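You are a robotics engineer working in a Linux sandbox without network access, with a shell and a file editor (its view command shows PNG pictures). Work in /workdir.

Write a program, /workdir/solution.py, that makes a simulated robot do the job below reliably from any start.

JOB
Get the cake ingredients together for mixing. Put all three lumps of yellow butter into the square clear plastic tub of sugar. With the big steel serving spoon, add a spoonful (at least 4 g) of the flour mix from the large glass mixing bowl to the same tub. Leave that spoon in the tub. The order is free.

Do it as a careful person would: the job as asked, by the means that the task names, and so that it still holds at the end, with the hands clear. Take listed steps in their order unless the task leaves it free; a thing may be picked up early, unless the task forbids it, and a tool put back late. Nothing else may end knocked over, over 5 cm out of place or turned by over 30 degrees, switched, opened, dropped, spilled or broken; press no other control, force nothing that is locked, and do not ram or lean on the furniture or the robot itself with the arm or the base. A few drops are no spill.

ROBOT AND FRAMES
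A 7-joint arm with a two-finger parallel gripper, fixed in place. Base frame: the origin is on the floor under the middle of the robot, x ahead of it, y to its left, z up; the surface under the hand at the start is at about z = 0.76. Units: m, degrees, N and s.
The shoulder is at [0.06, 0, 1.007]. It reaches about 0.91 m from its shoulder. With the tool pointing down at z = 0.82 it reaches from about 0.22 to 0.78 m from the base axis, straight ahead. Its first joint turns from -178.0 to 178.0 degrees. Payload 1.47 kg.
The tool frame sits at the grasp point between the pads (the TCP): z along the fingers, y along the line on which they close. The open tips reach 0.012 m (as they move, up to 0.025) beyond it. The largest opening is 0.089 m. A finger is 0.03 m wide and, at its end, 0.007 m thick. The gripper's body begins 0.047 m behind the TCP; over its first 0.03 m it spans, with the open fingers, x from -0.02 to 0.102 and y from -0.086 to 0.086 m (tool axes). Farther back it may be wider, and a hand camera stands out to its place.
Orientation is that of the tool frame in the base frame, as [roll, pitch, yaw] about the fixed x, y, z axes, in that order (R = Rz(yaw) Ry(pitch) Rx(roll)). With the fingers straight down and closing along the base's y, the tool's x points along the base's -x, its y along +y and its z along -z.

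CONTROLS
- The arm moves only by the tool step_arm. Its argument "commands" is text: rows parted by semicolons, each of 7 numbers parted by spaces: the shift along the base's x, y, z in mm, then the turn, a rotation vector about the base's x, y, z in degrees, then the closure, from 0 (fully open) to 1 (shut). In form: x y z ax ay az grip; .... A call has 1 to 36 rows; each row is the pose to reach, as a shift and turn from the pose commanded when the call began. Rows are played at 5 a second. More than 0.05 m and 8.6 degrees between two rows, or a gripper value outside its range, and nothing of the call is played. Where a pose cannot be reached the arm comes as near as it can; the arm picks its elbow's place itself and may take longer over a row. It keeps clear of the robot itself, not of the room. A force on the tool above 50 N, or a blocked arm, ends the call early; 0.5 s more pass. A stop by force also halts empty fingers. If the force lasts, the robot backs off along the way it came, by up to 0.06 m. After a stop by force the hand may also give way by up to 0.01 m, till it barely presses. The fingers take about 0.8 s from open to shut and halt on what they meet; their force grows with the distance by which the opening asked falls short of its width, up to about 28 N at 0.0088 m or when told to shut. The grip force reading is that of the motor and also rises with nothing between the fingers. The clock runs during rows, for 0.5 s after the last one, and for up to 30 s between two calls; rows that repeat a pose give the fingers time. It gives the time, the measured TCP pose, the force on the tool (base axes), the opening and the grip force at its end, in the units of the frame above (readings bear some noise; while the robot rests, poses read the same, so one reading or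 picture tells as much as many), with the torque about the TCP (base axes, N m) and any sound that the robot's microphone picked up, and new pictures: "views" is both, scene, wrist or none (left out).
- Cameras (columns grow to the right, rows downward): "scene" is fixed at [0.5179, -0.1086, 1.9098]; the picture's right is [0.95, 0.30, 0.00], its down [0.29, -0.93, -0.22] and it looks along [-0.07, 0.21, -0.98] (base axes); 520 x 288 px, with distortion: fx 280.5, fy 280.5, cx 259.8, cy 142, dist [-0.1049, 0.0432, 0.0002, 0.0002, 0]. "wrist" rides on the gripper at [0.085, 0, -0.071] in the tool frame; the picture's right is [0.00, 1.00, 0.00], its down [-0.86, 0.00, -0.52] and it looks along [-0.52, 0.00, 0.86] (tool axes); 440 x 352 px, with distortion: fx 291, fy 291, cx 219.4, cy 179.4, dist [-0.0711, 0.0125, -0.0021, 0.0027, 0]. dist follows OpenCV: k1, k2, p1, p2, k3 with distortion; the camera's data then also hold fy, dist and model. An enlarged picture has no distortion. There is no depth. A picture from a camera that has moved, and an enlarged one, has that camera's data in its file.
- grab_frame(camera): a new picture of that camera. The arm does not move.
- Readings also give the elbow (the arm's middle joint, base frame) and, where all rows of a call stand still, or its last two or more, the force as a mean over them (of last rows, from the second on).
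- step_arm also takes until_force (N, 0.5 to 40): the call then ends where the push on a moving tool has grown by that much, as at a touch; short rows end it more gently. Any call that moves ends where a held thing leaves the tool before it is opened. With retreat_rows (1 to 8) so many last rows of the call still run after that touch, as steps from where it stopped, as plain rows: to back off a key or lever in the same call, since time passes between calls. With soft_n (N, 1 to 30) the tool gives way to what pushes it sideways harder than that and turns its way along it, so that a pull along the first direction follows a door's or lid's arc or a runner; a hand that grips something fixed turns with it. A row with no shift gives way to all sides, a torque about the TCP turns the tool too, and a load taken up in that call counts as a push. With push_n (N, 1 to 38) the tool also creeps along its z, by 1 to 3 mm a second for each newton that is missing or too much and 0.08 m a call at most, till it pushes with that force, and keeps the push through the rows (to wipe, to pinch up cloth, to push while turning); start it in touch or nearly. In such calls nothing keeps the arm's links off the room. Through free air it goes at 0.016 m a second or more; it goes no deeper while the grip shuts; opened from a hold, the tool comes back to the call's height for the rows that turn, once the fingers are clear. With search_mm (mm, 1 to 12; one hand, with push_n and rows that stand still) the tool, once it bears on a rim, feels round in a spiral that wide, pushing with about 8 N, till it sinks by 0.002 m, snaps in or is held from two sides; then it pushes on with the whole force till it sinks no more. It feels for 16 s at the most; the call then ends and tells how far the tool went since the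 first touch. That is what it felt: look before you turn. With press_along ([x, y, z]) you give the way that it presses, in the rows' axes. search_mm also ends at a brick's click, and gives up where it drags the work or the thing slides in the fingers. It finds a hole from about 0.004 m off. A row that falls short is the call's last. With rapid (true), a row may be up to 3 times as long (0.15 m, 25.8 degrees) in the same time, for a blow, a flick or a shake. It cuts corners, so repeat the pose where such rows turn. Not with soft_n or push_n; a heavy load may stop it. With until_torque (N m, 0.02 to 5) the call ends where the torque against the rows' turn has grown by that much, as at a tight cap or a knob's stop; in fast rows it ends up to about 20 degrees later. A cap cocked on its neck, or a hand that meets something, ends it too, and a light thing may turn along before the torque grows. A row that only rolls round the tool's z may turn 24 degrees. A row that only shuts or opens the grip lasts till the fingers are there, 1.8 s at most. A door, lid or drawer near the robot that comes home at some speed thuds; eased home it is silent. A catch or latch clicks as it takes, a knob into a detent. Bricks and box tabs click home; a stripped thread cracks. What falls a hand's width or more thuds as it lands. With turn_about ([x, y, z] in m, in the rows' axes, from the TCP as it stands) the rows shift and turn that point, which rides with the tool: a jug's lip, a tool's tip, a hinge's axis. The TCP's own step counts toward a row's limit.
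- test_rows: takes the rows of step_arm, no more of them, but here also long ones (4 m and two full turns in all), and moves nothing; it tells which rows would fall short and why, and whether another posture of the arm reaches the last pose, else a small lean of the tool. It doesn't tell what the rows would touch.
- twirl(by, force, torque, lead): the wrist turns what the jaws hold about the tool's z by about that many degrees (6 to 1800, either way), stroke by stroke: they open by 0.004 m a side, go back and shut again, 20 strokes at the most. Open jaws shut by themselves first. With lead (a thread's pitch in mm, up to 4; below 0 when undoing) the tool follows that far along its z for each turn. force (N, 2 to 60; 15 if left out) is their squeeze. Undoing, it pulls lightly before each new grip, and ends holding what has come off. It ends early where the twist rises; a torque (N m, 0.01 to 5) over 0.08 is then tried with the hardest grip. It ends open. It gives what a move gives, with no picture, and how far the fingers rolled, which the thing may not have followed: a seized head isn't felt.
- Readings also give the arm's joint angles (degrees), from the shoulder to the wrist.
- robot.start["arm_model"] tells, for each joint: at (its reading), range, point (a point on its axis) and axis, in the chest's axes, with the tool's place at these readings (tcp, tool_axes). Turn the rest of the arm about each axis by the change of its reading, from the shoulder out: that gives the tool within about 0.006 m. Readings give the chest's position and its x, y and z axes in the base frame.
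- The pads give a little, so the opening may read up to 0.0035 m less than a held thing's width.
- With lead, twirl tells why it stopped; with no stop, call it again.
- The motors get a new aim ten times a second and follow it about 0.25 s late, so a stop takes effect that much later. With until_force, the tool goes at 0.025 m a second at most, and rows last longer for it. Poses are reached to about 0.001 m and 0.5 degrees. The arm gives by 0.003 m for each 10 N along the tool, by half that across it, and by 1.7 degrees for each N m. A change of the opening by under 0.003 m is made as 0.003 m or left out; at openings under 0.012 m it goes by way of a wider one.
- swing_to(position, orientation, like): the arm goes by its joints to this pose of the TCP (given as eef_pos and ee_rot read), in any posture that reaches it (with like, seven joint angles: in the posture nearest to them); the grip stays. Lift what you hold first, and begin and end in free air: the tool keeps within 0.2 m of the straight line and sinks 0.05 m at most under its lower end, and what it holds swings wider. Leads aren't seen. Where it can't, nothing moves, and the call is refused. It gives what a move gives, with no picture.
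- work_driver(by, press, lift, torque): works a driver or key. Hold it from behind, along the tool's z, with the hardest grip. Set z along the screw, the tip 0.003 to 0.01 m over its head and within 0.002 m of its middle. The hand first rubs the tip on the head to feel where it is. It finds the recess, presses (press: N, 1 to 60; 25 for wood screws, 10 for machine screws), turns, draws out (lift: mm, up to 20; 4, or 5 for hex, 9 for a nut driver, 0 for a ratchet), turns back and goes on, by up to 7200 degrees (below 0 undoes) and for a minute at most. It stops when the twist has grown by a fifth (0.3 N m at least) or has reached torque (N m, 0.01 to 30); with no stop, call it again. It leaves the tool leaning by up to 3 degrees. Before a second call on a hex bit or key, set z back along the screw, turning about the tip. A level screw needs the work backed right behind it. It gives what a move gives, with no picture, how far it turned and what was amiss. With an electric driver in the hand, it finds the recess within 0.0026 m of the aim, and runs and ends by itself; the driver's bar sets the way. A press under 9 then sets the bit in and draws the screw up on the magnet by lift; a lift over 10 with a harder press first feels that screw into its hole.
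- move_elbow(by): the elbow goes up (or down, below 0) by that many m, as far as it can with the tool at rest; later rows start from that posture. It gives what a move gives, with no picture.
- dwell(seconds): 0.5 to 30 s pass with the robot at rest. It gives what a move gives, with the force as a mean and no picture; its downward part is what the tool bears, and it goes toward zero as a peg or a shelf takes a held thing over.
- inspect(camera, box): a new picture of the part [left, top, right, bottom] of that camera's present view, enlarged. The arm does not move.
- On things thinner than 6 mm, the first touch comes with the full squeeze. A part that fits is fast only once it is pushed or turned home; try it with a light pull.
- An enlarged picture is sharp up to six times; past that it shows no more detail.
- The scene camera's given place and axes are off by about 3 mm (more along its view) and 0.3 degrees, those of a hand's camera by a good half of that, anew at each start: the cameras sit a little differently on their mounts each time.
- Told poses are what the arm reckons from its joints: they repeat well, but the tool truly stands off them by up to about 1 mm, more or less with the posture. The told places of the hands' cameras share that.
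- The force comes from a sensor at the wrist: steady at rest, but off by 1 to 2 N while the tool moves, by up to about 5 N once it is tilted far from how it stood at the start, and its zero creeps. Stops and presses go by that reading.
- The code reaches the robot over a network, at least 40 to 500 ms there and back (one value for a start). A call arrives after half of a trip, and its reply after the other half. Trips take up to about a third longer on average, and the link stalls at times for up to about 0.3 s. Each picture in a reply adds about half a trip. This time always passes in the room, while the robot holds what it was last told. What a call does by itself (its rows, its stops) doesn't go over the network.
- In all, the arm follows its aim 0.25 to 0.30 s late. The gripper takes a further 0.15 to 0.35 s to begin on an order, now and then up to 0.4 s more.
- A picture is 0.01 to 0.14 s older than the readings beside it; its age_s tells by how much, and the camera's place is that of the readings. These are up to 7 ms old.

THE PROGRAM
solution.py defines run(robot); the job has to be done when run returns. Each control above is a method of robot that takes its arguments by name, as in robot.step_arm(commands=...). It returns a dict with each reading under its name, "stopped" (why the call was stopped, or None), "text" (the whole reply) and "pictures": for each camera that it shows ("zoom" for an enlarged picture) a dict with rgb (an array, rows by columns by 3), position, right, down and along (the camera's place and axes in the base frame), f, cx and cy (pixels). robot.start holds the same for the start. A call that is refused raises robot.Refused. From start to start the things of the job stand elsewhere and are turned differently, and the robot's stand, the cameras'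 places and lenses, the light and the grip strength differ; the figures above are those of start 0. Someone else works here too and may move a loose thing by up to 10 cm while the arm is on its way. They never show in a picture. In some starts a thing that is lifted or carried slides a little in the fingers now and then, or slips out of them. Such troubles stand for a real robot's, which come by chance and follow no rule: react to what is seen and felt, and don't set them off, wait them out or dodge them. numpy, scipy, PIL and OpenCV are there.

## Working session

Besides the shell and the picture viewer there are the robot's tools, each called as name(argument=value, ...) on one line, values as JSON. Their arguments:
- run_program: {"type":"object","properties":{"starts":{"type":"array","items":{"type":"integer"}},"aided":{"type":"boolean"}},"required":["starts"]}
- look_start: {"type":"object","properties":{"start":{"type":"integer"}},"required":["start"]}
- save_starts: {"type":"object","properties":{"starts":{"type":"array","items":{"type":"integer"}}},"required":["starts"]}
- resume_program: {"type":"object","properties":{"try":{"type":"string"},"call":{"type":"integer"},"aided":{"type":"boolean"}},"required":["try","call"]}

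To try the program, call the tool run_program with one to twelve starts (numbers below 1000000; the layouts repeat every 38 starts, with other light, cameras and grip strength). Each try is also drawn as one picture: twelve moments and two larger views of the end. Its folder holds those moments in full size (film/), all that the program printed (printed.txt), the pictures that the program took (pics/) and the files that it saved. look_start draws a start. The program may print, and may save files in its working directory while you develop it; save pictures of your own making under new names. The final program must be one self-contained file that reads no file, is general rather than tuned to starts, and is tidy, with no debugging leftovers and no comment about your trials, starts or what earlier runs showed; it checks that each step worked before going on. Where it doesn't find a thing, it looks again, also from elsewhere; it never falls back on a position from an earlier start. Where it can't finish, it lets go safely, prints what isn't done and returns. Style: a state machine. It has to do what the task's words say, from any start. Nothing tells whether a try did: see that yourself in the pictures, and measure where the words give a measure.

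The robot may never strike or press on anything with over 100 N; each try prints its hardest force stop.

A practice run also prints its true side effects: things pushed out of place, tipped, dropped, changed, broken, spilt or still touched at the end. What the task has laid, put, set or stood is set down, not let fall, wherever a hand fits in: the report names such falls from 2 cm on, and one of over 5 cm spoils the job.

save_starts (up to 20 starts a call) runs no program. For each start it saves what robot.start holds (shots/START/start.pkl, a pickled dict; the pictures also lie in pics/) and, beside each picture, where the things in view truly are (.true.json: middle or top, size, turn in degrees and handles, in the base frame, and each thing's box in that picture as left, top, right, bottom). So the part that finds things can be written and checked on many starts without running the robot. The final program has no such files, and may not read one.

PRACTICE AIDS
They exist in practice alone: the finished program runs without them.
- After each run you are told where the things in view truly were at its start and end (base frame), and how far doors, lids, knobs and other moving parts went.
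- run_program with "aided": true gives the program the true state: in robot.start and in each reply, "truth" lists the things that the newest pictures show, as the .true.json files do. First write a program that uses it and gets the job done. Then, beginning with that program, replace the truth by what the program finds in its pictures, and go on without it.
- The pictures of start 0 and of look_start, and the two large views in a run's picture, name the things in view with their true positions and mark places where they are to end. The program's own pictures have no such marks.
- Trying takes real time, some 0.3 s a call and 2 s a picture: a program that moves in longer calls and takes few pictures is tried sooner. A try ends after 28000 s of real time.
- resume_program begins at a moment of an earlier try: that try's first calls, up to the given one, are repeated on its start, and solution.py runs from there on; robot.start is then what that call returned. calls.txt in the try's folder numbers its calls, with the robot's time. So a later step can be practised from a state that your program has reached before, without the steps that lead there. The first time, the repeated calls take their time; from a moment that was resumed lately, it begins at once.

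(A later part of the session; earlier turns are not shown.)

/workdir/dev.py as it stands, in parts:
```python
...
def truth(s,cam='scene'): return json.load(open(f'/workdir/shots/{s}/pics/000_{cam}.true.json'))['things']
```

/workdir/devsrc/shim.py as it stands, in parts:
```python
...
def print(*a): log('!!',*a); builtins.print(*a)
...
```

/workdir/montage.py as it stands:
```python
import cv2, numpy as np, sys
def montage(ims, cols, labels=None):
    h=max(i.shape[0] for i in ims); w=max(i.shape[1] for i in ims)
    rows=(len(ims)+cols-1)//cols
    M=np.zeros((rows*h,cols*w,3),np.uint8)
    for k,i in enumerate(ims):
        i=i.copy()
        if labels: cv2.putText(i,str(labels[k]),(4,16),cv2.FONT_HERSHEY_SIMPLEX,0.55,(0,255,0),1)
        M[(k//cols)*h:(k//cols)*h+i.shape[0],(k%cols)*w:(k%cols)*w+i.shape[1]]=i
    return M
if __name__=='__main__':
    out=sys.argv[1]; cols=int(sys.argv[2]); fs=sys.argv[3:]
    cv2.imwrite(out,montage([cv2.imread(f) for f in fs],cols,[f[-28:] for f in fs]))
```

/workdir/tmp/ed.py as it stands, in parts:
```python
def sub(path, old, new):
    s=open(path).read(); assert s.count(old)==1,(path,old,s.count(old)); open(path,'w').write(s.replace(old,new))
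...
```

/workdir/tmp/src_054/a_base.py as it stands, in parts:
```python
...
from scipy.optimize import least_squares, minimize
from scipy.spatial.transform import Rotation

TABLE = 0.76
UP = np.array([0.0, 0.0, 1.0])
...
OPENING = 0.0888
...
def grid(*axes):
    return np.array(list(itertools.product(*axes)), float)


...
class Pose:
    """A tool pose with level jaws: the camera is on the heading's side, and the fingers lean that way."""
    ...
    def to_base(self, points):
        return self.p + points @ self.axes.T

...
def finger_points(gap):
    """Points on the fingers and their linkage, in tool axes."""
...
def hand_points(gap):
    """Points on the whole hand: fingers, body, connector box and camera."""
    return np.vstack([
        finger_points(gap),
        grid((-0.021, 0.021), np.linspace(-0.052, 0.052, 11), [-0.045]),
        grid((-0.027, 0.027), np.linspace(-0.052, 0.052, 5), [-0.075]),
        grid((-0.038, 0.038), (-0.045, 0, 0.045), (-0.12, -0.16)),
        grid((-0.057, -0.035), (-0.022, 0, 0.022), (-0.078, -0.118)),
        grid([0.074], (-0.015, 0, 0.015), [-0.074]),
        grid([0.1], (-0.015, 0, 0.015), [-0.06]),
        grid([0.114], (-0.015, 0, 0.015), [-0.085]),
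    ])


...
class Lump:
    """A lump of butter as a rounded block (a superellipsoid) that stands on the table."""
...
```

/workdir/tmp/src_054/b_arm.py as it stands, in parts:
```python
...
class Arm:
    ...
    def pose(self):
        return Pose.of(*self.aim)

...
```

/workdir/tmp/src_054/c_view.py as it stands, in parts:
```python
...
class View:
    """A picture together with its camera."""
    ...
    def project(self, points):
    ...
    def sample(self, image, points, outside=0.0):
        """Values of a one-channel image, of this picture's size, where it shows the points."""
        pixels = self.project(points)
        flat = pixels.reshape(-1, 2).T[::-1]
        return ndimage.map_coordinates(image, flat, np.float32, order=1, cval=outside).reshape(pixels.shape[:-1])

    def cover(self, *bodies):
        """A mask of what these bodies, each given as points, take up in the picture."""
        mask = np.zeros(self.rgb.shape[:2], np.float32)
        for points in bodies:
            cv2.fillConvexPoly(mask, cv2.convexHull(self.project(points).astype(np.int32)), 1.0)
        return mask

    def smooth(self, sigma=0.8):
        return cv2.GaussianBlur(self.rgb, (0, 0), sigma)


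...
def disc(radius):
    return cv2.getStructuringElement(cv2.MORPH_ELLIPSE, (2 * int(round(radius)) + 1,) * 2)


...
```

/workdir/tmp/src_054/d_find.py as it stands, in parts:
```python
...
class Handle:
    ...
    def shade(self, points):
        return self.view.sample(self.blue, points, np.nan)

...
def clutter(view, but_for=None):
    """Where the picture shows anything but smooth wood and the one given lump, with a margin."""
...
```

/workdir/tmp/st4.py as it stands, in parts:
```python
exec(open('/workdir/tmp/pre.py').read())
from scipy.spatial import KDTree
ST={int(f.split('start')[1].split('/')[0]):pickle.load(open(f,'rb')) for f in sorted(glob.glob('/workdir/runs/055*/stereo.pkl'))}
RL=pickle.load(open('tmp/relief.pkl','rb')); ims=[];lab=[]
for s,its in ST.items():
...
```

```bash
cd /workdir && cat src/f_job.py; cat tmp/pre.py tmp/ed.py devsrc/shim.py; sed -n 45,70p src/b_arm.py
```

```text
# ---------------------------------------------------------------- the job


class Job:
    """The state machine. Each state is a method that does one step, checks it and returns the next state."""

    MOST_TROUBLES = 16
    MOST_MISSES = 4  # at one place of a lump
    MOST_REFILLS = 3

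    def __init__(self, robot):
        self.robot = robot
        self.arm = Arm(robot)
        self.model = self.arm.model
        self.scene = View(robot.start["pictures"]["scene"])
        self.work = self.model.azimuth(self.scene.at_level(self.scene.size / 2, TABLE))
        self.tub = self.bowl = self.spoon = self.lump = self.target = self.grip = None
        self.held = None  # points on the lump in the fingers, in tool axes
        self.hold = None  # how the spoon sits in the fingers
        self.butter = np.zeros((0, 3))
        self.missed = []  # places where a lump could not be taken, once for each time
        self.blocked = []  # poses round a lump that the hand did not get to
        self.troubles = self.refills = self.lumps_in = self.lumps_lost = 0
        self.slipped = False  # a lump has left the fingers, and it may have fallen into the tub
        self.fallen_in = 0  # lumps that seem to have done so; they count only once the table is seen to be clear
        self.spoon_left = False  # the spoon was let go of within the tub
        self.flour_in = self.spoon_in = False

    def run(self):
        state = self.survey
        while state:
            try:
                state = state()
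            except (Trouble, self.robot.Refused) as trouble:
                print(f"{state.__name__}: {trouble}")
                self.troubles += 1
                if self.troubles < self.MOST_TROUBLES:
                    state = self.recover
                else:
                    state = self.give_up if self.troubles == self.MOST_TROUBLES else None
        self.report()

    def report(self):
        undone = [f"{LUMPS - self.lumps_in} of the lumps of butter"] * (self.lumps_in < LUMPS)
        undone += ["a spoonful of flour"] * (not self.flour_in) + ["the spoon"] * (not self.spoon_in)
        if undone:
            print(f"Not done. Not known to be in the tub: {', '.join(undone)}.")
        else:
            print("Done: the butter, a spoonful of flour and the spoon are in the tub.")

    # -------- looking round

    @property
    def wants_lump(self):
        return self.held is None and self.hold is None and self.lumps_in + self.lumps_lost < LUMPS

    def misses(self, place):
        return sum(level_gap(place, other) < 0.03 for other in self.missed)

    def park(self, side):
        """Take the hand so far round from the work, out of the scene camera's way."""
        azimuth = float(np.clip(self.work + side * (1 if self.work > -30 else -1), -130, 110))
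        place = at_height(self.model.shoulder + 0.42 * toward(azimuth), TABLE + 0.34)
        self.arm.travel(Pose(place, azimuth, 10), TRAVEL + 0.04)
        self.arm.restore_posture()

    def take_stock(self, camera):
        """Note where a new picture shows the tub, the bowl and the next lump; returns the next state, if known."""
        view = self.arm.look(camera)
        if camera == "scene":
            self.scene = view
        lumps, tubs, bowls = likely_places(
            view, lambda place: camera == "scene" and self.model.hidden(self.arm.angles, view.eye, place))

        def closer(places, radius):
            views = (self.arm.enlarge(camera, view, place, radius) if camera == "scene" else view for place in places)
            return ((place, near) for place, near in zip(places, views) if near is not None)

        for place, near in closer(([self.tub.centre] if self.tub else []) + tubs[:7], 0.15):
            if tub := find_tub(near, place, 0.11):
                butter = butter_in(near, tub)
                if self.slipped and len(butter) > len(self.butter) + 18:
                    self.fallen_in += 1
                self.tub, self.butter, self.slipped = tub, butter, False
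                break
        for place, near in closer(bowls[:7] if self.bowl is None else [], 0.18):
            bowl, score = find_bowl(near, place, 0.06)
            if score + find_spoon(near, bowl)[1] > 0.9:
                self.bowl = bowl
                break
        lumps = [place for place in lumps if self.wants_lump and self.target is None
                 and self.misses(place) < self.MOST_MISSES
                 and (self.tub is None or self.tub.outside_wall(place) > 0.015)]
        for place, near in closer(sorted(lumps[:5], key=self.misses), 0.07):
            if any(level_gap(one.centre, place) < 0.03 for one in find_lumps(near)):
                self.target = place
                break
        return self.next_step()

    def next_step(self):
        if self.tub is None:
            return None
        if self.held is not None:
            return self.carry_lump
        if self.wants_lump:
            return None if self.target is None else self.size_up_lump
        if self.spoon_left:
            return self.check
        return None if self.bowl is None else self.size_up_spoon

    def survey(self):
        """With the arm aside, look over the table with the scene camera."""
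        self.target = None
        self.park(-80)
        return self.take_stock("scene") or self.search

    def search(self):
        """Look again with the arm on the other side, then with the wrist camera behind the tub and all round."""
        self.park(80)
        if state := self.take_stock("scene"):
            return state
        places = [self.tub.spot(bearing(self.tub.centre - self.scene.eye), 0.1, TABLE)] if self.tub else []
        for radius, turns in ((0.72, (60, 30, 0, -30, -60)), (0.42, (-50, 0, 50))):
            places += [at_height(self.model.shoulder + radius * toward(self.work + turn), TABLE) for turn in turns]
        if self.held is None:
            self.arm.ask_gap(OPENING)
        for place in places:
            self.arm.travel(plan_overlook(self.model, place, 0.45), TRAVEL + 0.08)
            if state := self.take_stock("wrist"):
                return state
        if self.tub and self.wants_lump:
            print("search: no more butter that can be taken is to be seen on the table")
            self.lumps_in = min(self.lumps_in + self.fallen_in, LUMPS)
            self.lumps_lost = LUMPS - self.lumps_in
            return self.survey
        print(f"search: the {'bowl with the spoon' if self.tub else 'tub'} is not to be seen")
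        return self.give_up

    # -------- the butter

    def size_up_lump(self):
        """Look at the lump from above, after a miss from another side, and choose the grip."""
        aside = (0.0, 0.08, -0.08)[self.misses(self.target) % 3] * toward(self.model.azimuth(self.target) + 90)
        self.arm.ask_gap(OPENING)
        self.arm.travel(plan_overlook(self.model, self.target + aside, 0.32))
        self.arm.restore_posture()
        view = self.arm.look("wrist")
        self.tub = find_tub(view, self.tub.centre, 0.02) or self.tub
        near = [one for one in find_lumps(view)
                if level_gap(one.centre, self.target) < 0.13 and self.tub.outside_wall(one.centre) > 0.01]
        if not near:
            raise Trouble("no lump lies where one was expected")
        self.lump = min(near, key=lambda one: level_gap(one.centre, self.target)).lump()
        self.target = self.lump.centre
        self.grip = plan_lump_grip(self.model, self.lump, [self.scene, view], self.tub, self.bowl, self.blocked)
        return self.grip_lump

    def grip_lump(self):
        """Lower the open jaws round the lump, see that it is between them, and close them gently."""
        grip = self.grip
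        self.arm.ask_gap(grip.width + JAW_ROOM)
        self.blocked.append(grip.pose)
        self.arm.travel(grip.entry)
        if not self.arm.feel(grip.pose, 3.0) or self.arm.leant:
            self.arm.move(grip.entry, speed=0.06)
            raise Trouble("something was in the way as the fingers went round the lump")
        self.blocked.pop()
        if not shows_butter(self.arm.look("wrist"), self.lump):
            self.arm.move(grip.entry, speed=0.06)
            raise Trouble("the lump is not between the fingers")
        self.arm.close_gently(grip.width + 0.007)
        self.held = grip.pose.to_tool(self.lump.surface())
        self.arm.move(grip.pose.shifted(0.008 * UP), speed=0.03)
        self.keep_lump()
        self.arm.move(grip.entry, speed=0.08)
        return self.carry_lump

    def keep_lump(self):
        """Make sure that the lump is still in the fingers, and take up any slack."""
        if self.arm.squeeze < EMPTY:
            raise Trouble("the lump has left the fingers")
        if self.arm.squeeze < SLACK:
            self.arm.set_gap(self.arm.asked - Arm.LEAST_STEP)

    def release_pose(self, headings):
        spoon_heading = plan_heading(self.model, SpoonHold(8.0), self.bowl, self.tub, self.butter)
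        return plan_release(self.model, self.tub, headings, self.held, self.arm.gap, self.butter, spoon_heading)

    def carry_lump(self):
        """Bring the lump over the tub and find the tub from close by."""
        self.keep_lump()
        release = self.release_pose(self.tub.corners())
        self.arm.travel(replace(release, p=at_height(release.p, TRAVEL)))
        self.keep_lump()
        self.tub = find_tub(self.arm.look("wrist"), self.tub.centre, 0.12)
        return self.release_lump if self.tub else self.survey

    def release_lump(self):
        """Lower the lump into the tub as far as the hand fits, let go, and see that it lies there."""
        release = self.release_pose([self.tub.corner_near(self.arm.pose.heading)])
        self.arm.travel(replace(release, p=at_height(release.p, TUB_RIM + 0.05)), TUB_RIM + 0.06)
        self.arm.feel(release, 2.5)
        if self.arm.pose.to_base(self.held)[:, 2].min() > TUB_RIM - 0.012:
            raise Trouble("the lump met something before it was in the tub")
        self.arm.set_gap(self.arm.gap + RELEASE_ROOM)
        self.held = None
        self.arm.move(replace(release, p=at_height(self.arm.pose.p, TRAVEL)), speed=0.08)
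        if not len(butter_in(self.arm.look("wrist"), self.tub)):
            raise Trouble("no butter shows in the tub")
        self.lumps_in += 1
        return self.survey

    # -------- the flour and the spoon

    def size_up_spoon(self):
        """Look down on the bowl and find the spoon in it."""
        self.arm.ask_gap(OPENING)
        for distance, inward in ((0.3, -0.02), (0.36, 0.04)):
            place = self.bowl - inward * toward(self.model.azimuth(self.bowl))
            self.arm.travel(plan_overlook(self.model, place, distance))
            self.arm.restore_posture()
            view = self.arm.look("wrist")
            bowl, rim_score = find_bowl(view, self.bowl, 0.12)
            self.spoon, score = find_spoon(view, bowl)
            if rim_score > 0.25 and score > 0.42:
                self.bowl = bowl
                return self.grip_spoon
        self.bowl = None
        raise Trouble("the spoon is not to be seen in the bowl")

    def grip_spoon(self):
        """Take the handle by its edges, near the spoon's middle."""
        hold, pose = plan_spoon_grip(self.model, self.spoon)
        self.arm.ask_gap(SPOON_GAP)
        self.arm.travel(pose.backed(0.05))
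        if not self.arm.feel(pose, 3.0):
            raise Trouble("the fingers met something on their way round the handle")
        self.arm.set_gap(0.0)
        self.keep_spoon()
        self.hold = hold
        return self.scoop

    def keep_spoon(self):
        if not 0.004 < self.arm.gap < 0.018:
            raise Trouble("the handle is not in the fingers")

    def shows_flour(self, view, **strictness):
        """Whether a wrist picture shows flour on the spoon; if so, note how the spoon sits in the fingers now."""
        self.keep_spoon()
        hold = find_load(view, Pose.of(*self.arm.measured()), self.hold, **strictness)
        self.hold = hold or self.hold
        return hold is not None

    def well_filled(self, poses):
        """Whether there is flour on the spoon, and it has not been tilted too far in these poses."""
        return self.shows_flour(self.arm.look("wrist")) and self.hold.steepest(poses) < SPILLING

    def scoop(self):
        """Draw the buried head up through the flour, so that it comes out heaped."""
        dig = plan_dig(self.model, self.hold, self.arm.pose)
        self.arm.move(*dig, speed=0.025, turn_rate=12)
        return self.level_spoon if self.well_filled(dig[-1:]) else self.refill

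    def level_spoon(self):
        """Over the bowl, let loose flour drop off, turn the spoon the way that it will pour, and level it."""
        hold = self.hold
        heading = plan_heading(self.model, hold, self.bowl, self.tub, self.butter)
        if heading is None:
            return self.refill
        carry = plan_carry(self.model, hold, over_bowl(self.model, self.bowl), self.tub, heading)
        if hold.steepest(carry) > STEEP and self.refills < self.MOST_REFILLS - 1:
            return self.refill
        settle = np.clip(hold.steepest(carry) + 10, SETTLE, SPILLING - 6)
        turn = plan_turn(self.model, hold, self.arm.pose, self.bowl, heading, settle)
        self.arm.move(*turn, carry[0], speed=0.08, turn_rate=30)
        if not self.well_filled(turn):
            return self.refill
        return self.level_spoon if self.hold.pitch > hold.pitch + 4 else self.carry_spoon

    def carry_spoon(self):
        """Carry the spoon straight to the tub, and look at both from there."""
        spoon = self.hold.spoon(self.arm.pose)
        self.arm.move(*plan_carry(self.model, self.hold, spoon.point(Spoon.HEAD), self.tub, spoon.heading), speed=0.1)
        view = self.arm.look("wrist")
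        if not self.shows_flour(view, least=0.38):
            raise Trouble("the flour is no longer on the spoon")
        outline = self.hold.outline()
        screens = (finger_points(self.arm.gap), outline[outline[:, 0] > 0])
        tub = find_tub(view, self.tub.centre, 0.12, [self.arm.pose.to_base(points) for points in screens])
        if tub is None:
            raise Trouble("the tub is not under the spoon")
        self.tub = tub
        return self.pour

    def pour(self):
        """Tip the flour off within the tub, and once more if it clings."""
        spoon = self.hold.spoon(self.arm.pose)
        heading = self.tub.corner_near(spoon.heading)
        above = plan_carry(self.model, self.hold, spoon.point(Spoon.HEAD), self.tub, heading)[-1]
        tipping = plan_pour(self.model, self.hold, self.tub, heading)
        for poses, turn_rate in (([above, *tipping], 18), (tipping[-2:], 40)):
            self.arm.move(*poses, speed=0.04, turn_rate=turn_rate)
            self.arm.rest(1.0)
            self.keep_spoon()
            self.flour_in = find_load(self.arm.look("wrist"), self.arm.pose, self.hold) is None
            if self.flour_in:
                break
        return self.leave_spoon

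    @property
    def head_in_tub(self):
        return self.tub.outside_wall(self.hold.spoon(self.arm.pose).point(Spoon.HEAD)) < 0

    def let_go_of_spoon(self):
        self.arm.set_gap(SPOON_GAP)
        self.spoon_left = self.head_in_tub
        self.spoon, self.hold = self.hold.spoon(self.arm.pose), None
        self.arm.move(self.arm.pose.backed(0.03).shifted(0.02 * UP), speed=0.06)
        self.arm.rise(0.09)

    def put_spoon_back(self, heading):
        """Push the spoon deep into the flour, with its handle this way, and lean it on the bowl's rim."""
        *above, deep, leaning = plan_plunge(self.model, self.hold, self.bowl, heading)
        turn = plan_turn(self.model, self.hold, self.arm.pose, self.bowl, heading)
        self.arm.move(*turn, *above, speed=0.08, turn_rate=30)
        if not self.arm.feel(deep, 4.0):
            self.arm.rise(0.01)
            self.arm.feel(replace(leaning, p=at_height(leaning.p, self.arm.pose.p[2] - 0.01)), 4.0)
        self.arm.feel(leaning, 4.0)
        self.let_go_of_spoon()

    def refill(self):
        """Stand the spoon in a fresh part of the flour, to take it anew."""
        self.refills += 1
        if self.refills > self.MOST_REFILLS:
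            print("refill: no spoonful of flour could be brought to the tub")
            return self.give_up
        azimuth = self.model.azimuth(self.bowl)
        away = -np.sign(wrap(bearing(self.tub.centre - self.bowl) - azimuth))
        self.put_spoon_back(azimuth + away * (80 if self.refills % 2 else 10))
        return self.size_up_spoon

    def leave_spoon(self):
        """Stand the spoon's tip on what is in the tub, lean the handle toward the rim and let go."""
        rest = plan_spoon_rest(self.model, self.tub, self.hold, self.arm.pose.heading)
        self.arm.move(rest.shifted(0.065 * UP), speed=0.04, turn_rate=18)
        self.arm.feel(rest, 1.5)
        self.arm.feel(plan_spoon_lean(self.tub, self.hold, self.arm.pose), 1.5)
        self.let_go_of_spoon()
        return self.check

    def check(self):
        """With the hand clear, see that the spoon has stayed in the tub."""
        self.arm.ask_gap(OPENING)
        for distance, sideways in ((0.32, 0.0), (0.36, 0.06), (0.36, -0.06)):
            place = self.tub.spot(self.model.azimuth(self.tub.centre) + 90, sideways, TUB_RIM)
            self.arm.travel(plan_overlook(self.model, place, distance), TRAVEL + 0.08)
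            self.spoon_in = shows_handle(self.arm.look("wrist"), self.tub, self.spoon.heading)
            if self.spoon_in:
                break
        return None

    # -------- when a step has failed

    def recover(self):
        """Go on from what the fingers hold now."""
        self.arm.rest(1.0)
        if self.hold is not None and self.arm.gap > 0.004:
            if self.flour_in:
                return self.leave_spoon
            if self.hold.spoon(self.arm.pose).point(Spoon.TIP)[2] < TUB_RIM + 0.01:
                self.arm.rise(0.07)
            self.arm.move(*plan_turn(self.model, self.hold, self.arm.pose, self.bowl, self.arm.pose.heading), speed=0.1)
            self.take_stock("scene")
            return self.level_spoon
        if self.hold is not None and self.head_in_tub:
            self.let_go_of_spoon()
            return self.check
        if self.held is not None and self.arm.squeeze > EMPTY:
            return self.carry_lump if self.tub else self.survey
        if self.target is not None:
            self.missed.append(self.target)
        self.slipped = self.held is not None
        self.held = self.hold = None
        self.arm.set_gap(max(self.arm.gap + RELEASE_ROOM, SPOON_GAP))
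        if self.arm.pose.p[2] < TRAVEL:
            self.arm.rise(0.07)
        return self.survey

    def give_up(self):
        """Put back whatever is held, and take the hand clear."""
        if self.held is not None:
            self.arm.travel(self.grip.entry)
            self.arm.feel(self.grip.pose, 2.5)
        elif self.hold is not None:
            self.put_spoon_back(self.model.azimuth(self.bowl))
        self.arm.set_gap(max(self.arm.gap + RELEASE_ROOM, SPOON_GAP))
        self.held = self.hold = None
        self.arm.rise(0.07)
        self.park(-80)
        return None


def run(robot):
    Job(robot).run()


import sys; sys.path.insert(0,'/workdir')
from dev import *
import time
exec(''.join(open(f).read() for f in sorted(glob.glob('/workdir/src/[a-e]_*.py'))))
np.set_printoptions(precision=3,suppress=True,linewidth=180)
def view_of(d):
    v=View.__new__(View); v.__dict__.update(d['view']); v.rgb=v.rgb.astype(np.float32)/255; return v
DATA={int(f.split('start')[1].split('/')[0]):pickle.load(open(f,'rb')) for f in sorted(glob.glob('/workdir/runs/0*/data.pkl'))}
DATA={k:d for k,d in DATA.items() if 'tub1' in d}
def tr(d,n): return [t for t in d['truth'] if n in t['name']]
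def bgr(v): return np.ascontiguousarray((v.rgb[...,::-1]*255).astype(np.uint8))
def sub(path, old, new):
    s=open(path).read(); assert s.count(old)==1,(path,old,s.count(old)); open(path,'w').write(s.replace(old,new))
def between(path, a, b, new):
    s=open(path).read(); i=s.index(a); j=s.index(b,i) if b else len(s); open(path,'w').write(s[:i]+new+s[j:])
A,B,C,D,P,J=['/workdir/src/'+n for n in ('a_base.py','b_arm.py','c_view.py','d_find.py','e_plan.py','f_job.py')]
# ---- practice shim
import builtins, traceback, time as _time, functools
_log=open('log.txt','w')
def log(*a): builtins.print(*a,file=_log,flush=True)
def print(*a): log('!!',*a); builtins.print(*a)
np.set_printoptions(precision=3,suppress=True,linewidth=200)
class Spy:
    def __init__(s,robot): s.r=robot; s.n=0; s.start=robot.start; s.Refused=robot.Refused; s.truth=robot.start.get('truth')
    def __getattr__(s,name):
        def call(**kw):
            s.n+=1; r=getattr(s.r,name)(**kw)
            if 'eef_pos' in r and name!='grab_frame':
                ask=f" ask {(1-float(kw['commands'].split()[-1]))*OPENING:.4f}" if 'commands' in kw else ''
                log(f"  {s.n} {name} t{r['time']} p{r['eef_pos']} rot{r['ee_rot']} F{r.get('mean force',r['ft_force']) if name=='dwell' else r['ft_force']}{' M%s'%r['moment'] if name=='dwell' else ''} gap {r['finger_gap']} sq {r['grasp_force']}{ask} q{np.round(r['joint angles']).astype(int).tolist()}",(r['stopped'] or '').split(';')[0])
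            else: log(f"  {s.n} {name} {kw.get('camera','')}")
            for line in r['text'].split('\n'):
                if any(w in line for w in ('sound','short','thud','heard','leant','hardest')): log('     >>',line)
                if 'leant' in line: builtins.print('LEANT',s.n,line)
            if r.get('truth') and r.get('pictures'):
                s.truth=r['truth']
                log('     T',' | '.join(f"{t['name'].split()[-1]} {t['centre']} y{t.get('yaw')} t{t.get('tilt')}" for t in r['truth'] if any(w in t['name'] for w in ('butter piece','plastic tub','serving spoon'))))
                sp=[t for t in r['truth'] if 'serving spoon' in t['name']]; job=s.job
                if sp and job.hold is not None:
                    ps=job.arm.pose; t=sp[0]
                    log('     H',(1000*ps.to_tool(np.array(t['centre']))).round(1),'pitch %.0f'%(t['tilt']-ps.lean),'yaw %.0f'%wrap(t['yaw']+180-ps.heading),'tilt',t['tilt'],'| believed',(1000*ps.to_tool(job.hold.spoon(ps).centre)).round(1),job.hold)
            return r
        return call
def _wrap(name,fn):
    @functools.wraps(fn)
    def state(self):
        log('STATE',name,'cpu %.1f'%_time.process_time())
        nxt=fn(self)
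        log('   ->',{'survey':lambda:(self.tub,self.bowl,self.target,len(self.butter)),'size_up_lump':lambda:(self.lump,self.grip),'carry_lump':lambda:self.tub,'carry_spoon':lambda:(self.tub,self.hold),'scoop':lambda:self.hold,'level_spoon':lambda:self.hold,'size_up_spoon':lambda:(self.bowl,self.spoon),'grip_spoon':lambda:self.hold,'pour':lambda:self.flour_in}.get(name,lambda:'')())
        return nxt
    return state
for _n in 'survey search size_up_lump grip_lump carry_lump release_lump size_up_spoon grip_spoon scoop level_spoon carry_spoon pour refill leave_spoon check recover give_up'.split():
    if hasattr(Job,_n): setattr(Job,_n,_wrap(_n,getattr(Job,_n)))
SETUP=lambda job:None
def run(robot):
    try:
        spy=Spy(robot); spy.job=Job(spy); SETUP(spy.job); spy.job.run()
    except Exception: traceback.print_exc(file=_log); _log.flush(); builtins.print('CRASH')
            step = np.degrees(step)
            angles = np.clip(angles + step * min(1.0, 25 / np.abs(step).max()), self.low, self.high)
        return None

    def reaches(self, *poses):
        return all(self.solve(pose) is not None for pose in poses)

    def forearm(self, pose):
        """Points from the elbow to the wrist, for a pose that is in reach."""
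        points = self.forward(self.solve(pose))[2]
        return np.linspace(points[3], points[5], 20)

    def raised(self, pose, z):
        """The pose at this height or above, drawn in toward the shoulder as far as the reach demands."""
        high = replace(pose, p=at_height(pose.p, max(z, pose.p[2])))
        for inward in np.arange(0, 0.2, 0.015):
            drawn = high.shifted(-inward * toward(self.azimuth(pose.p)))
            if self.reaches(drawn):
                return drawn
        return high

    def hidden(self, angles, eye, targets):
        """Which of the targets the arm hides from an eye."""
        tcp, tool, points, _ = self.forward(angles)
        chain = [points[0] - 0.27 * UP, points[0], points[2], points[3], points[5], points[6], tcp - 0.06 * tool[:, 2]]
        radii = (0.075, 0.09, 0.075, 0.085, 0.06, 0.052)
```

```bash
cd /workdir && ls runs/054_start200 && grep -v "^  [0-9]* \(step_arm\|inspect\)" runs/054_start200/log.txt 2>/dev/null | cut -c1-260 | head -20; cat runs/054_start200/printed.txt; sed -n 70,125p runs/054_start200/calls.txt | cut -c1-170; ls runs/054_start200/pics | tr '\n' ' '
```

```text
calls.txt
film
film.png
pics
printed.txt
solution.py
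grip_lump: the lump is not between the fingers
grip_lump: the lump is not between the fingers
grip_lump: something was in the way as the fingers went round the lump
grip_lump: something was in the way as the fingers went round the lump
grip_lump: the held thing slipped
search: no more butter that can be taken is to be seen on the table
Not done. Not known to be in the tub: 1 of the lumps of butter.
70 148.9 s step_arm
71 149.1 s grab_frame
72 152.5 s step_arm
73 156.8 s step_arm
74 158.3 s step_arm
75 161.2 s step_arm
76 161.4 s grab_frame
77 167.5 s step_arm
78 169.1 s swing_to
79 169.3 s grab_frame
80 170.6 s inspect
81 171.8 s inspect
82 178.4 s step_arm
83 180.0 s swing_to
84 180.2 s grab_frame
85 186.1 s step_arm
86 189.2 s step_arm
87 189.3 s grab_frame
88 191.8 s step_arm
89 193.4 s dwell
90 194.8 s step_arm
91 197.1 s step_arm
92 203.9 s step_arm
93 205.7 s swing_to
94 205.9 s grab_frame
95 207.4 s inspect
96 208.6 s inspect
97 216.0 s step_arm
98 217.5 s swing_to
99 217.7 s grab_frame
100 223.7 s step_arm
101 226.8 s step_arm
102 227.0 s grab_frame
103 229.4 s step_arm
104 231.1 s dwell
105 232.5 s step_arm
106 234.8 s step_arm
107 242.0 s step_arm
108 243.8 s swing_to
109 244.0 s grab_frame
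110 245.4 s inspect
111 246.5 s inspect
112 246.9 s inspect
113 247.3 s inspect
114 247.7 s inspect
115 255.2 s step_arm
116 256.8 s swing_to
117 256.9 s grab_frame
118 263.1 s step_arm
119 266.3 s step_arm
120 268.6 s step_arm
121 270.3 s dwell
122 271.6 s step_arm
123 273.9 s step_arm
124 281.2 s step_arm
125 282.9 s swing_to
000_scene.json 000_scene.png 000_wrist.json 000_wrist.png 002_scene.json 002_scene.png 003_zoom.json 003_zoom.png 004_zoom.json 004_zoom.png 005_zoom.json 005_zoom.png 009_wrist.json 009_wrist.png 013_wrist.json 013_wrist.png 040_wrist.json 040_wrist.png 046_wrist.json 046_wrist.png 050_scene.json 050_scene.png 051_zoom.json 051_zoom.png 052_zoom.json 052_zoom.png 056_wrist.json 056_wrist.png 060_wrist.json 060_wrist.png 090_wrist.json 090_wrist.png 097_wrist.json 097_wrist.png 100_scene.json 100_scene.png 101_zoom.json 101_zoom.png 102_zoom.json 102_zoom.png 106_wrist.json 106_wrist.png 110_wrist.json 110_wrist.png 118_scene.json 118_scene.png 119_zoom.json 119_zoom.png 120_zoom.json 120_zoom.png 124_wrist.json 124_wrist.png 127_wrist.json 127_wrist.png 136_scene.json 136_scene.png 137_zoom.json 137_zoom.png 138_zoom.json 138_zoom.png 139_zoom.json 139_zoom.png 140_zoom.json 140_zoom.png 141_zoom.json 141_zoom.png 144_wrist.json 144_wrist.png 155_scene.json 155_scene.png 156_zoom.json 156_zoom.png 157_zoom.json 157_zoom.png 158_zoom.json 158_zoom.png 159_zoom.json 159_zoom.png 160_zoom.json 160_zoom.png 163_wrist.json 163_wrist.png 174_scene.json 174_scene.png 175_zoom.json 175_zoom.png 176_zoom.json 176_zoom.png 177_zoom.json 177_zoom.png 178_zoom.json 178_zoom.png 179_zoom.json 179_zoom.png 182_wrist.json 182_wrist.png 186_wrist.json 186_wrist.png 221_scene.json 221_scene.png 222_zoom.json 222_zoom.png 223_zoom.json 223_zoom.png 224_zoom.json 224_zoom.png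 225_zoom.json 225_zoom.png 228_scene.json 228_scene.png 229_zoom.json 229_zoom.png 230_zoom.json 230_zoom.png 231_zoom.json 231_zoom.png 232_zoom.json 232_zoom.png 234_wrist.json 234_wrist.png 236_wrist.json 236_wrist.png 239_wrist.json 239_wrist.png 241_wrist.json 241_wrist.png 243_wrist.json 243_wrist.png 246_wrist.json 246_wrist.png 248_wrist.json 248_wrist.png 250_wrist.json 250_wrist.png 253_wrist.json 253_wrist.png 256_scene.json 256_scene.png 257_zoom.json 257_zoom.png 260_wrist.json 260_wrist.png 265_wrist.json 265_wrist.png 268_wrist.json 268_wrist.png 270_wrist.json 270_wrist.png 273_wrist.json 273_wrist.png 282_wrist.json 282_wrist.png 
```

```bash
cd /workdir && cat dev.py | head -60; ls devsrc; cat devsrc/stereo*.py 2>/dev/null | head -60; python3 - <<'E'
exec(open('/workdir/tmp/pre.py').read())
for t in truth(200%38): print(t['name'],t['centre'],t.get('size'),t.get('yaw'))
E
```

```text
import json, glob, numpy as np, cv2, pickle
from montage import montage
def loadpic(path):
    d=json.load(open(path[:-4]+'.json'))
    d={k:(np.array(v,float) if isinstance(v,list) else v) for k,v in d.items()}
    d['rgb']=cv2.imread(path)[...,::-1].copy(); return d
def start(s): return pickle.load(open(f'/workdir/shots/{s}/start.pkl','rb'))
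def truth(s,cam='scene'): return json.load(open(f'/workdir/shots/{s}/pics/000_{cam}.true.json'))['things']
collect.py
collect2.py
force_refill.py
resume_check.py
shim.py
spoon_only.py
weigh.py
butter piece [0.529, 0.471, 0.784] [0.041, 0.038, 0.048] 84.0
clear plastic tub [0.492, 0.192, 0.831] [0.121, 0.121, 0.142] -125.0
butter piece [0.691, 0.305, 0.789] [0.037, 0.055, 0.058] 103.0
butter piece [0.712, 0.499, 0.782] [0.042, 0.037, 0.044] -33.0
steel serving spoon [0.752, -0.01, 0.833] [0.245, 0.04, 0.013] -173.0
large glass mixing bowl [0.704, -0.017, 0.813] [0.217, 0.212, 0.106] -90.0
```

```bash
cd /workdir && python3 - <<'E'
import cv2
from montage import montage
n=['106','110','124','127','144','163','182','186']
ims=[cv2.imread(f'runs/054_start200/pics/{k}_wrist.png') for k in n]
cv2.imwrite('tmp/m.png',montage(ims,4,n))
E
cat runs/055*/solution.py 2>/dev/null | tail -42 | head -45
```

```text
        if self.arm.pose.p[2] < TRAVEL:
            self.arm.rise(0.07)
        return self.survey

    def give_up(self):
        """Put back whatever is held, and take the hand clear."""
        if self.held is not None:
            self.arm.travel(self.grip.entry)
            self.arm.feel(self.grip.pose, 2.5)
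        elif self.hold is not None:
            self.put_spoon_back(self.model.azimuth(self.bowl))
        self.arm.set_gap(max(self.arm.gap + RELEASE_ROOM, SPOON_GAP))
        self.held = self.hold = None
        self.arm.rise(0.07)
        self.park(-80)
        return None


def run(robot):
    Job(robot).run()



import pickle, traceback
def run(robot):
    data=[]; T=robot.start['truth']
    bowl=[t for t in T if 'glass mixing bowl' in t['name']][0]; yaw=bowl['yaw']+90; c=np.array(bowl['centre'])
    fr=lambda x,y: at_height(c+x*toward(yaw)+y*toward(yaw+90),TABLE+0.024)
    arm=Arm(robot); K=arm.model
    try:
        for dx,dy in ((-0.055,-0.02),(-0.03,0.07),(0.0,-0.16),(-0.02,-0.27),(-0.2,0.17)):
            target=fr(0.064+dx,0.417+dy); p=plan_overlook(K,target,0.32); az=K.azimuth(target)
            item=dict(target=target,mill=fr(0.064,0.417),yaw=yaw,views=[],poses=[],truth={})
            for k,shift in enumerate((-0.035*toward(az),0.035*toward(az+90),np.zeros(3))):
                q=p.shifted(shift)
                if k==0: arm.travel(q); arm.restore_posture()
                else: arm.move(q)
                r=robot.grab_frame(camera='wrist'); item['views'].append(r['pictures']['wrist']); item['poses'].append((q.p,q.heading,q.lean))
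                item['truth']=r['truth']
            data.append(item)
    except Exception: traceback.print_exc()
    pickle.dump(data,open('stereo.pkl','wb'))
```

View /workdir/tmp/m.png

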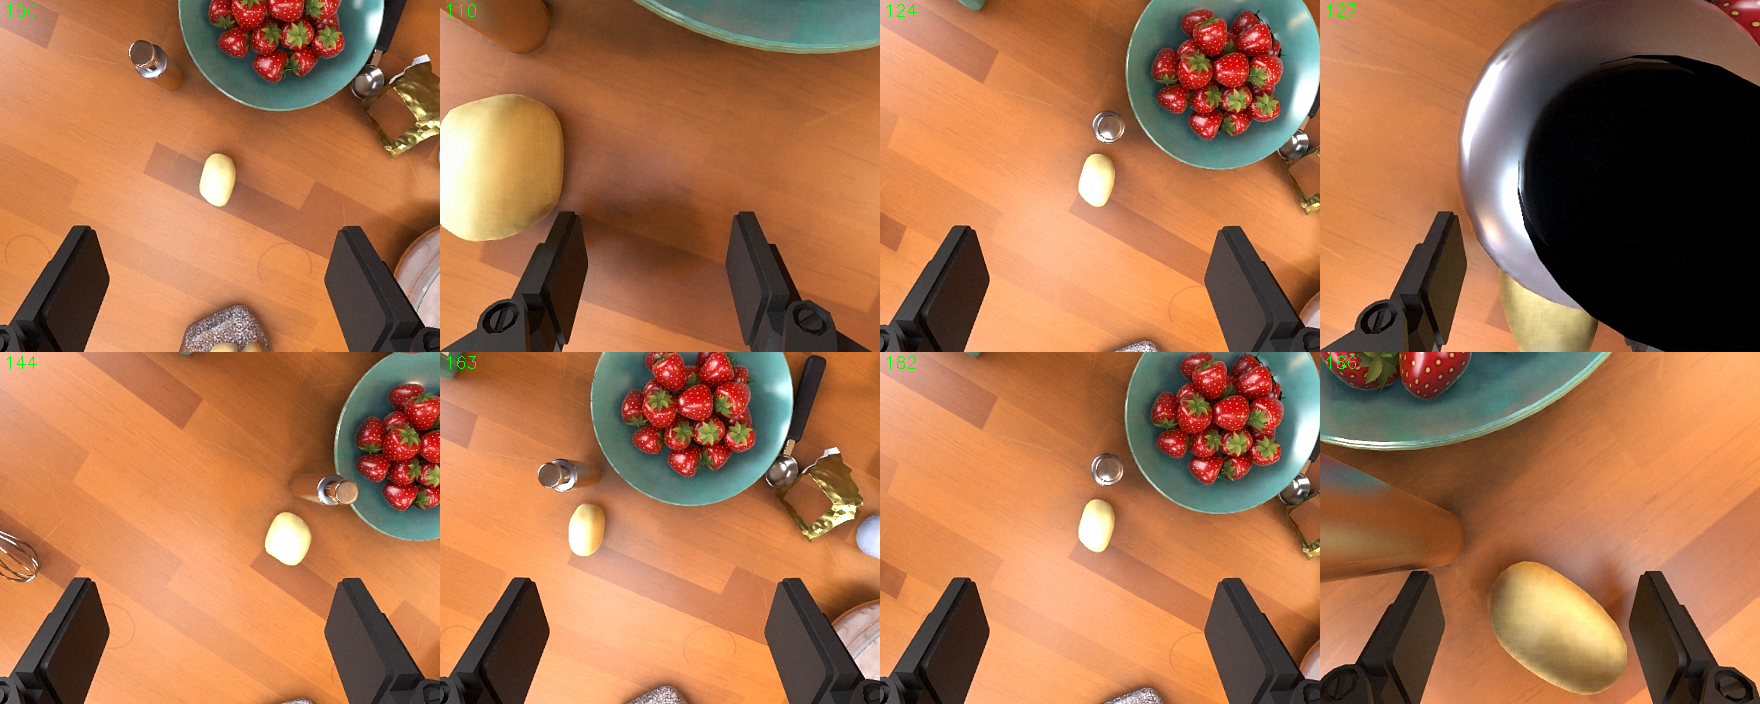

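```bash
cd /workdir && python3 - <<'E'
exec(open('tmp/ed.py').read())
sub(A,"from scipy.spatial.transform import Rotation\n","from scipy.spatial import KDTree\nfrom scipy.spatial.transform import Rotation\n")
sub(A,"        grid([0.074], (-0.015, 0, 0.015), [-0.074]),\n","        grid((0.05, 0.074), (-0.015, 0, 0.015), [-0.074]),\n")
s=open(D).read().rstrip()
s+='''


def raised_points(view, shade, others):
    """Points on what stands above the table: each pixel is put at the height where the other pictures match it."""
    pixels = np.dstack(np.meshgrid(*(np.arange(0, size, 2) for size in view.size)))
    rays = view.rays(pixels).reshape(*pixels.shape[:2], 3)
    rays /= np.maximum(-rays[..., 2:], 0.1)
    heights, costs = np.arange(0, 0.2, 0.005), []
    for height in heights:
        places = view.eye + rays * (view.eye[2] - TABLE - height)
        seen = [cv2.remap(image, other.project(places).astype(np.float32), None, cv2.INTER_LINEAR,
                          borderValue=(np.nan,) * 3) for other, image in others]
        unlike = np.minimum(np.abs(seen - shade[::2, ::2]).mean(-1), 0.3)
        total, weight = (cv2.GaussianBlur(np.float32(part).mean(0), (0, 0), 2.0)
                         for part in (np.nan_to_num(unlike), np.isfinite(unlike)))
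        costs.append(np.where(weight > 0.8, total / (weight + 1e-6), np.nan))
    best = heights[np.nan_to_num(costs, nan=1.0).argmin(0)]
    lower = np.where(heights[:, None, None] < 0.6 * best, costs, 1.0).min(0)
    sure = ndimage.binary_opening((best > 0.03) & (best < 0.19) & (lower > 1.3 * np.fmin.reduce(costs) + 0.008))
    return (view.eye + rays * (view.eye[2] - TABLE - best[..., None]))[sure]


def find_relief(views, pose, lump):
    """Points within the things that stand round a lump, from their tops down to the table.

    The wrist pictures are taken side by side with open jaws, the last one from this pose.
    """
    fingers = finger_points(OPENING)
    hidden = views[-1].cover(*(pose.to_base(fingers[side * fingers[:, 1] > 0]) for side in (-1, 1)))
    hidden = cv2.dilate(hidden, disc(6))[..., None] > 0
    shades = [(view, np.where(hidden, np.nan, np.log(view.smooth(1.0) + 0.15))) for view in views]
    clouds = [raised_points(*one, [other for other in shades if other is not one]) for one in shades]
    tops = np.vstack([cloud[KDTree(np.vstack(clouds[:k] + clouds[k + 1:])).query(cloud)[0] < 0.006]
                      for k, cloud in enumerate(clouds)])
    tops = tops[np.min([view.sample(clutter(view, lump), tops, 1.0) for view in views], axis=0) > 0.5]
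    columns = (tops - np.outer(np.arange(0, 0.2, 0.004), UP)[:, None]).reshape(-1, 3)
    return 0.004 * np.unique(np.round(columns[columns[:, 2] > TABLE] / 0.004), axis=0)


'''
open(D,'w').write(s)
E
cat > tmp/t_rel.py <<'E'
exec(open('/workdir/tmp/pre.py').read())
ST={int(f.split('start')[1].split('/')[0]):pickle.load(open(f,'rb')) for f in sorted(glob.glob('/workdir/runs/055*/stereo.pkl'))}
for s,its in list(ST.items())[:3]:
  for it in its:
    views=[View(p) for p in it['views']]; t=time.time()
    R=find_relief(views,Pose(*it['poses'][-1]),Lump(it['target'])); t=time.time()-t
    d=np.linalg.norm((R-it['mill'])[:,:2],axis=1)
    print(s,len(R),(d<0.024).sum(),R[d<0.024,2].max()-TABLE if (d<0.024).any() else None,'%.1fs'%t)
print(KDTree(np.zeros((0,3))).query(np.ones((2,3))), KDTree(np.ones((2,3))).query(np.zeros((0,3))))
v=views[0]; print(v.sample(clutter(v),np.zeros((0,3)),1.0))
for x in views: x.rgb[:]=0.5
print(find_relief(views,Pose(*it['poses'][-1]),Lump(it['target'])).shape)
E
python3 tmp/t_rel.py
```

```text
153 18209 1728 0.136 3.8s
153 9000 1764 0.136 3.4s
153 16134 2072 0.14 3.8s
153 20911 0 None 3.8s
153 578 0 None 2.7s
166 8554 1651 0.124 2.9s
166 5823 1469 0.136 3.0s
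166 6675 1712 0.128 2.6s
166 25180 0 None 3.0s
166 906 0 None 2.8s
174 11777 1675 0.128 2.7s
174 9765 1685 0.136 2.7s
174 21260 2068 0.128 3.5s
174 22013 0 None 4.2s
174 76 0 None 2.8s
(array([inf, inf]), array([0, 0])) (array([], dtype=float64), array([], dtype=int64))
[]
(0, 3)
```

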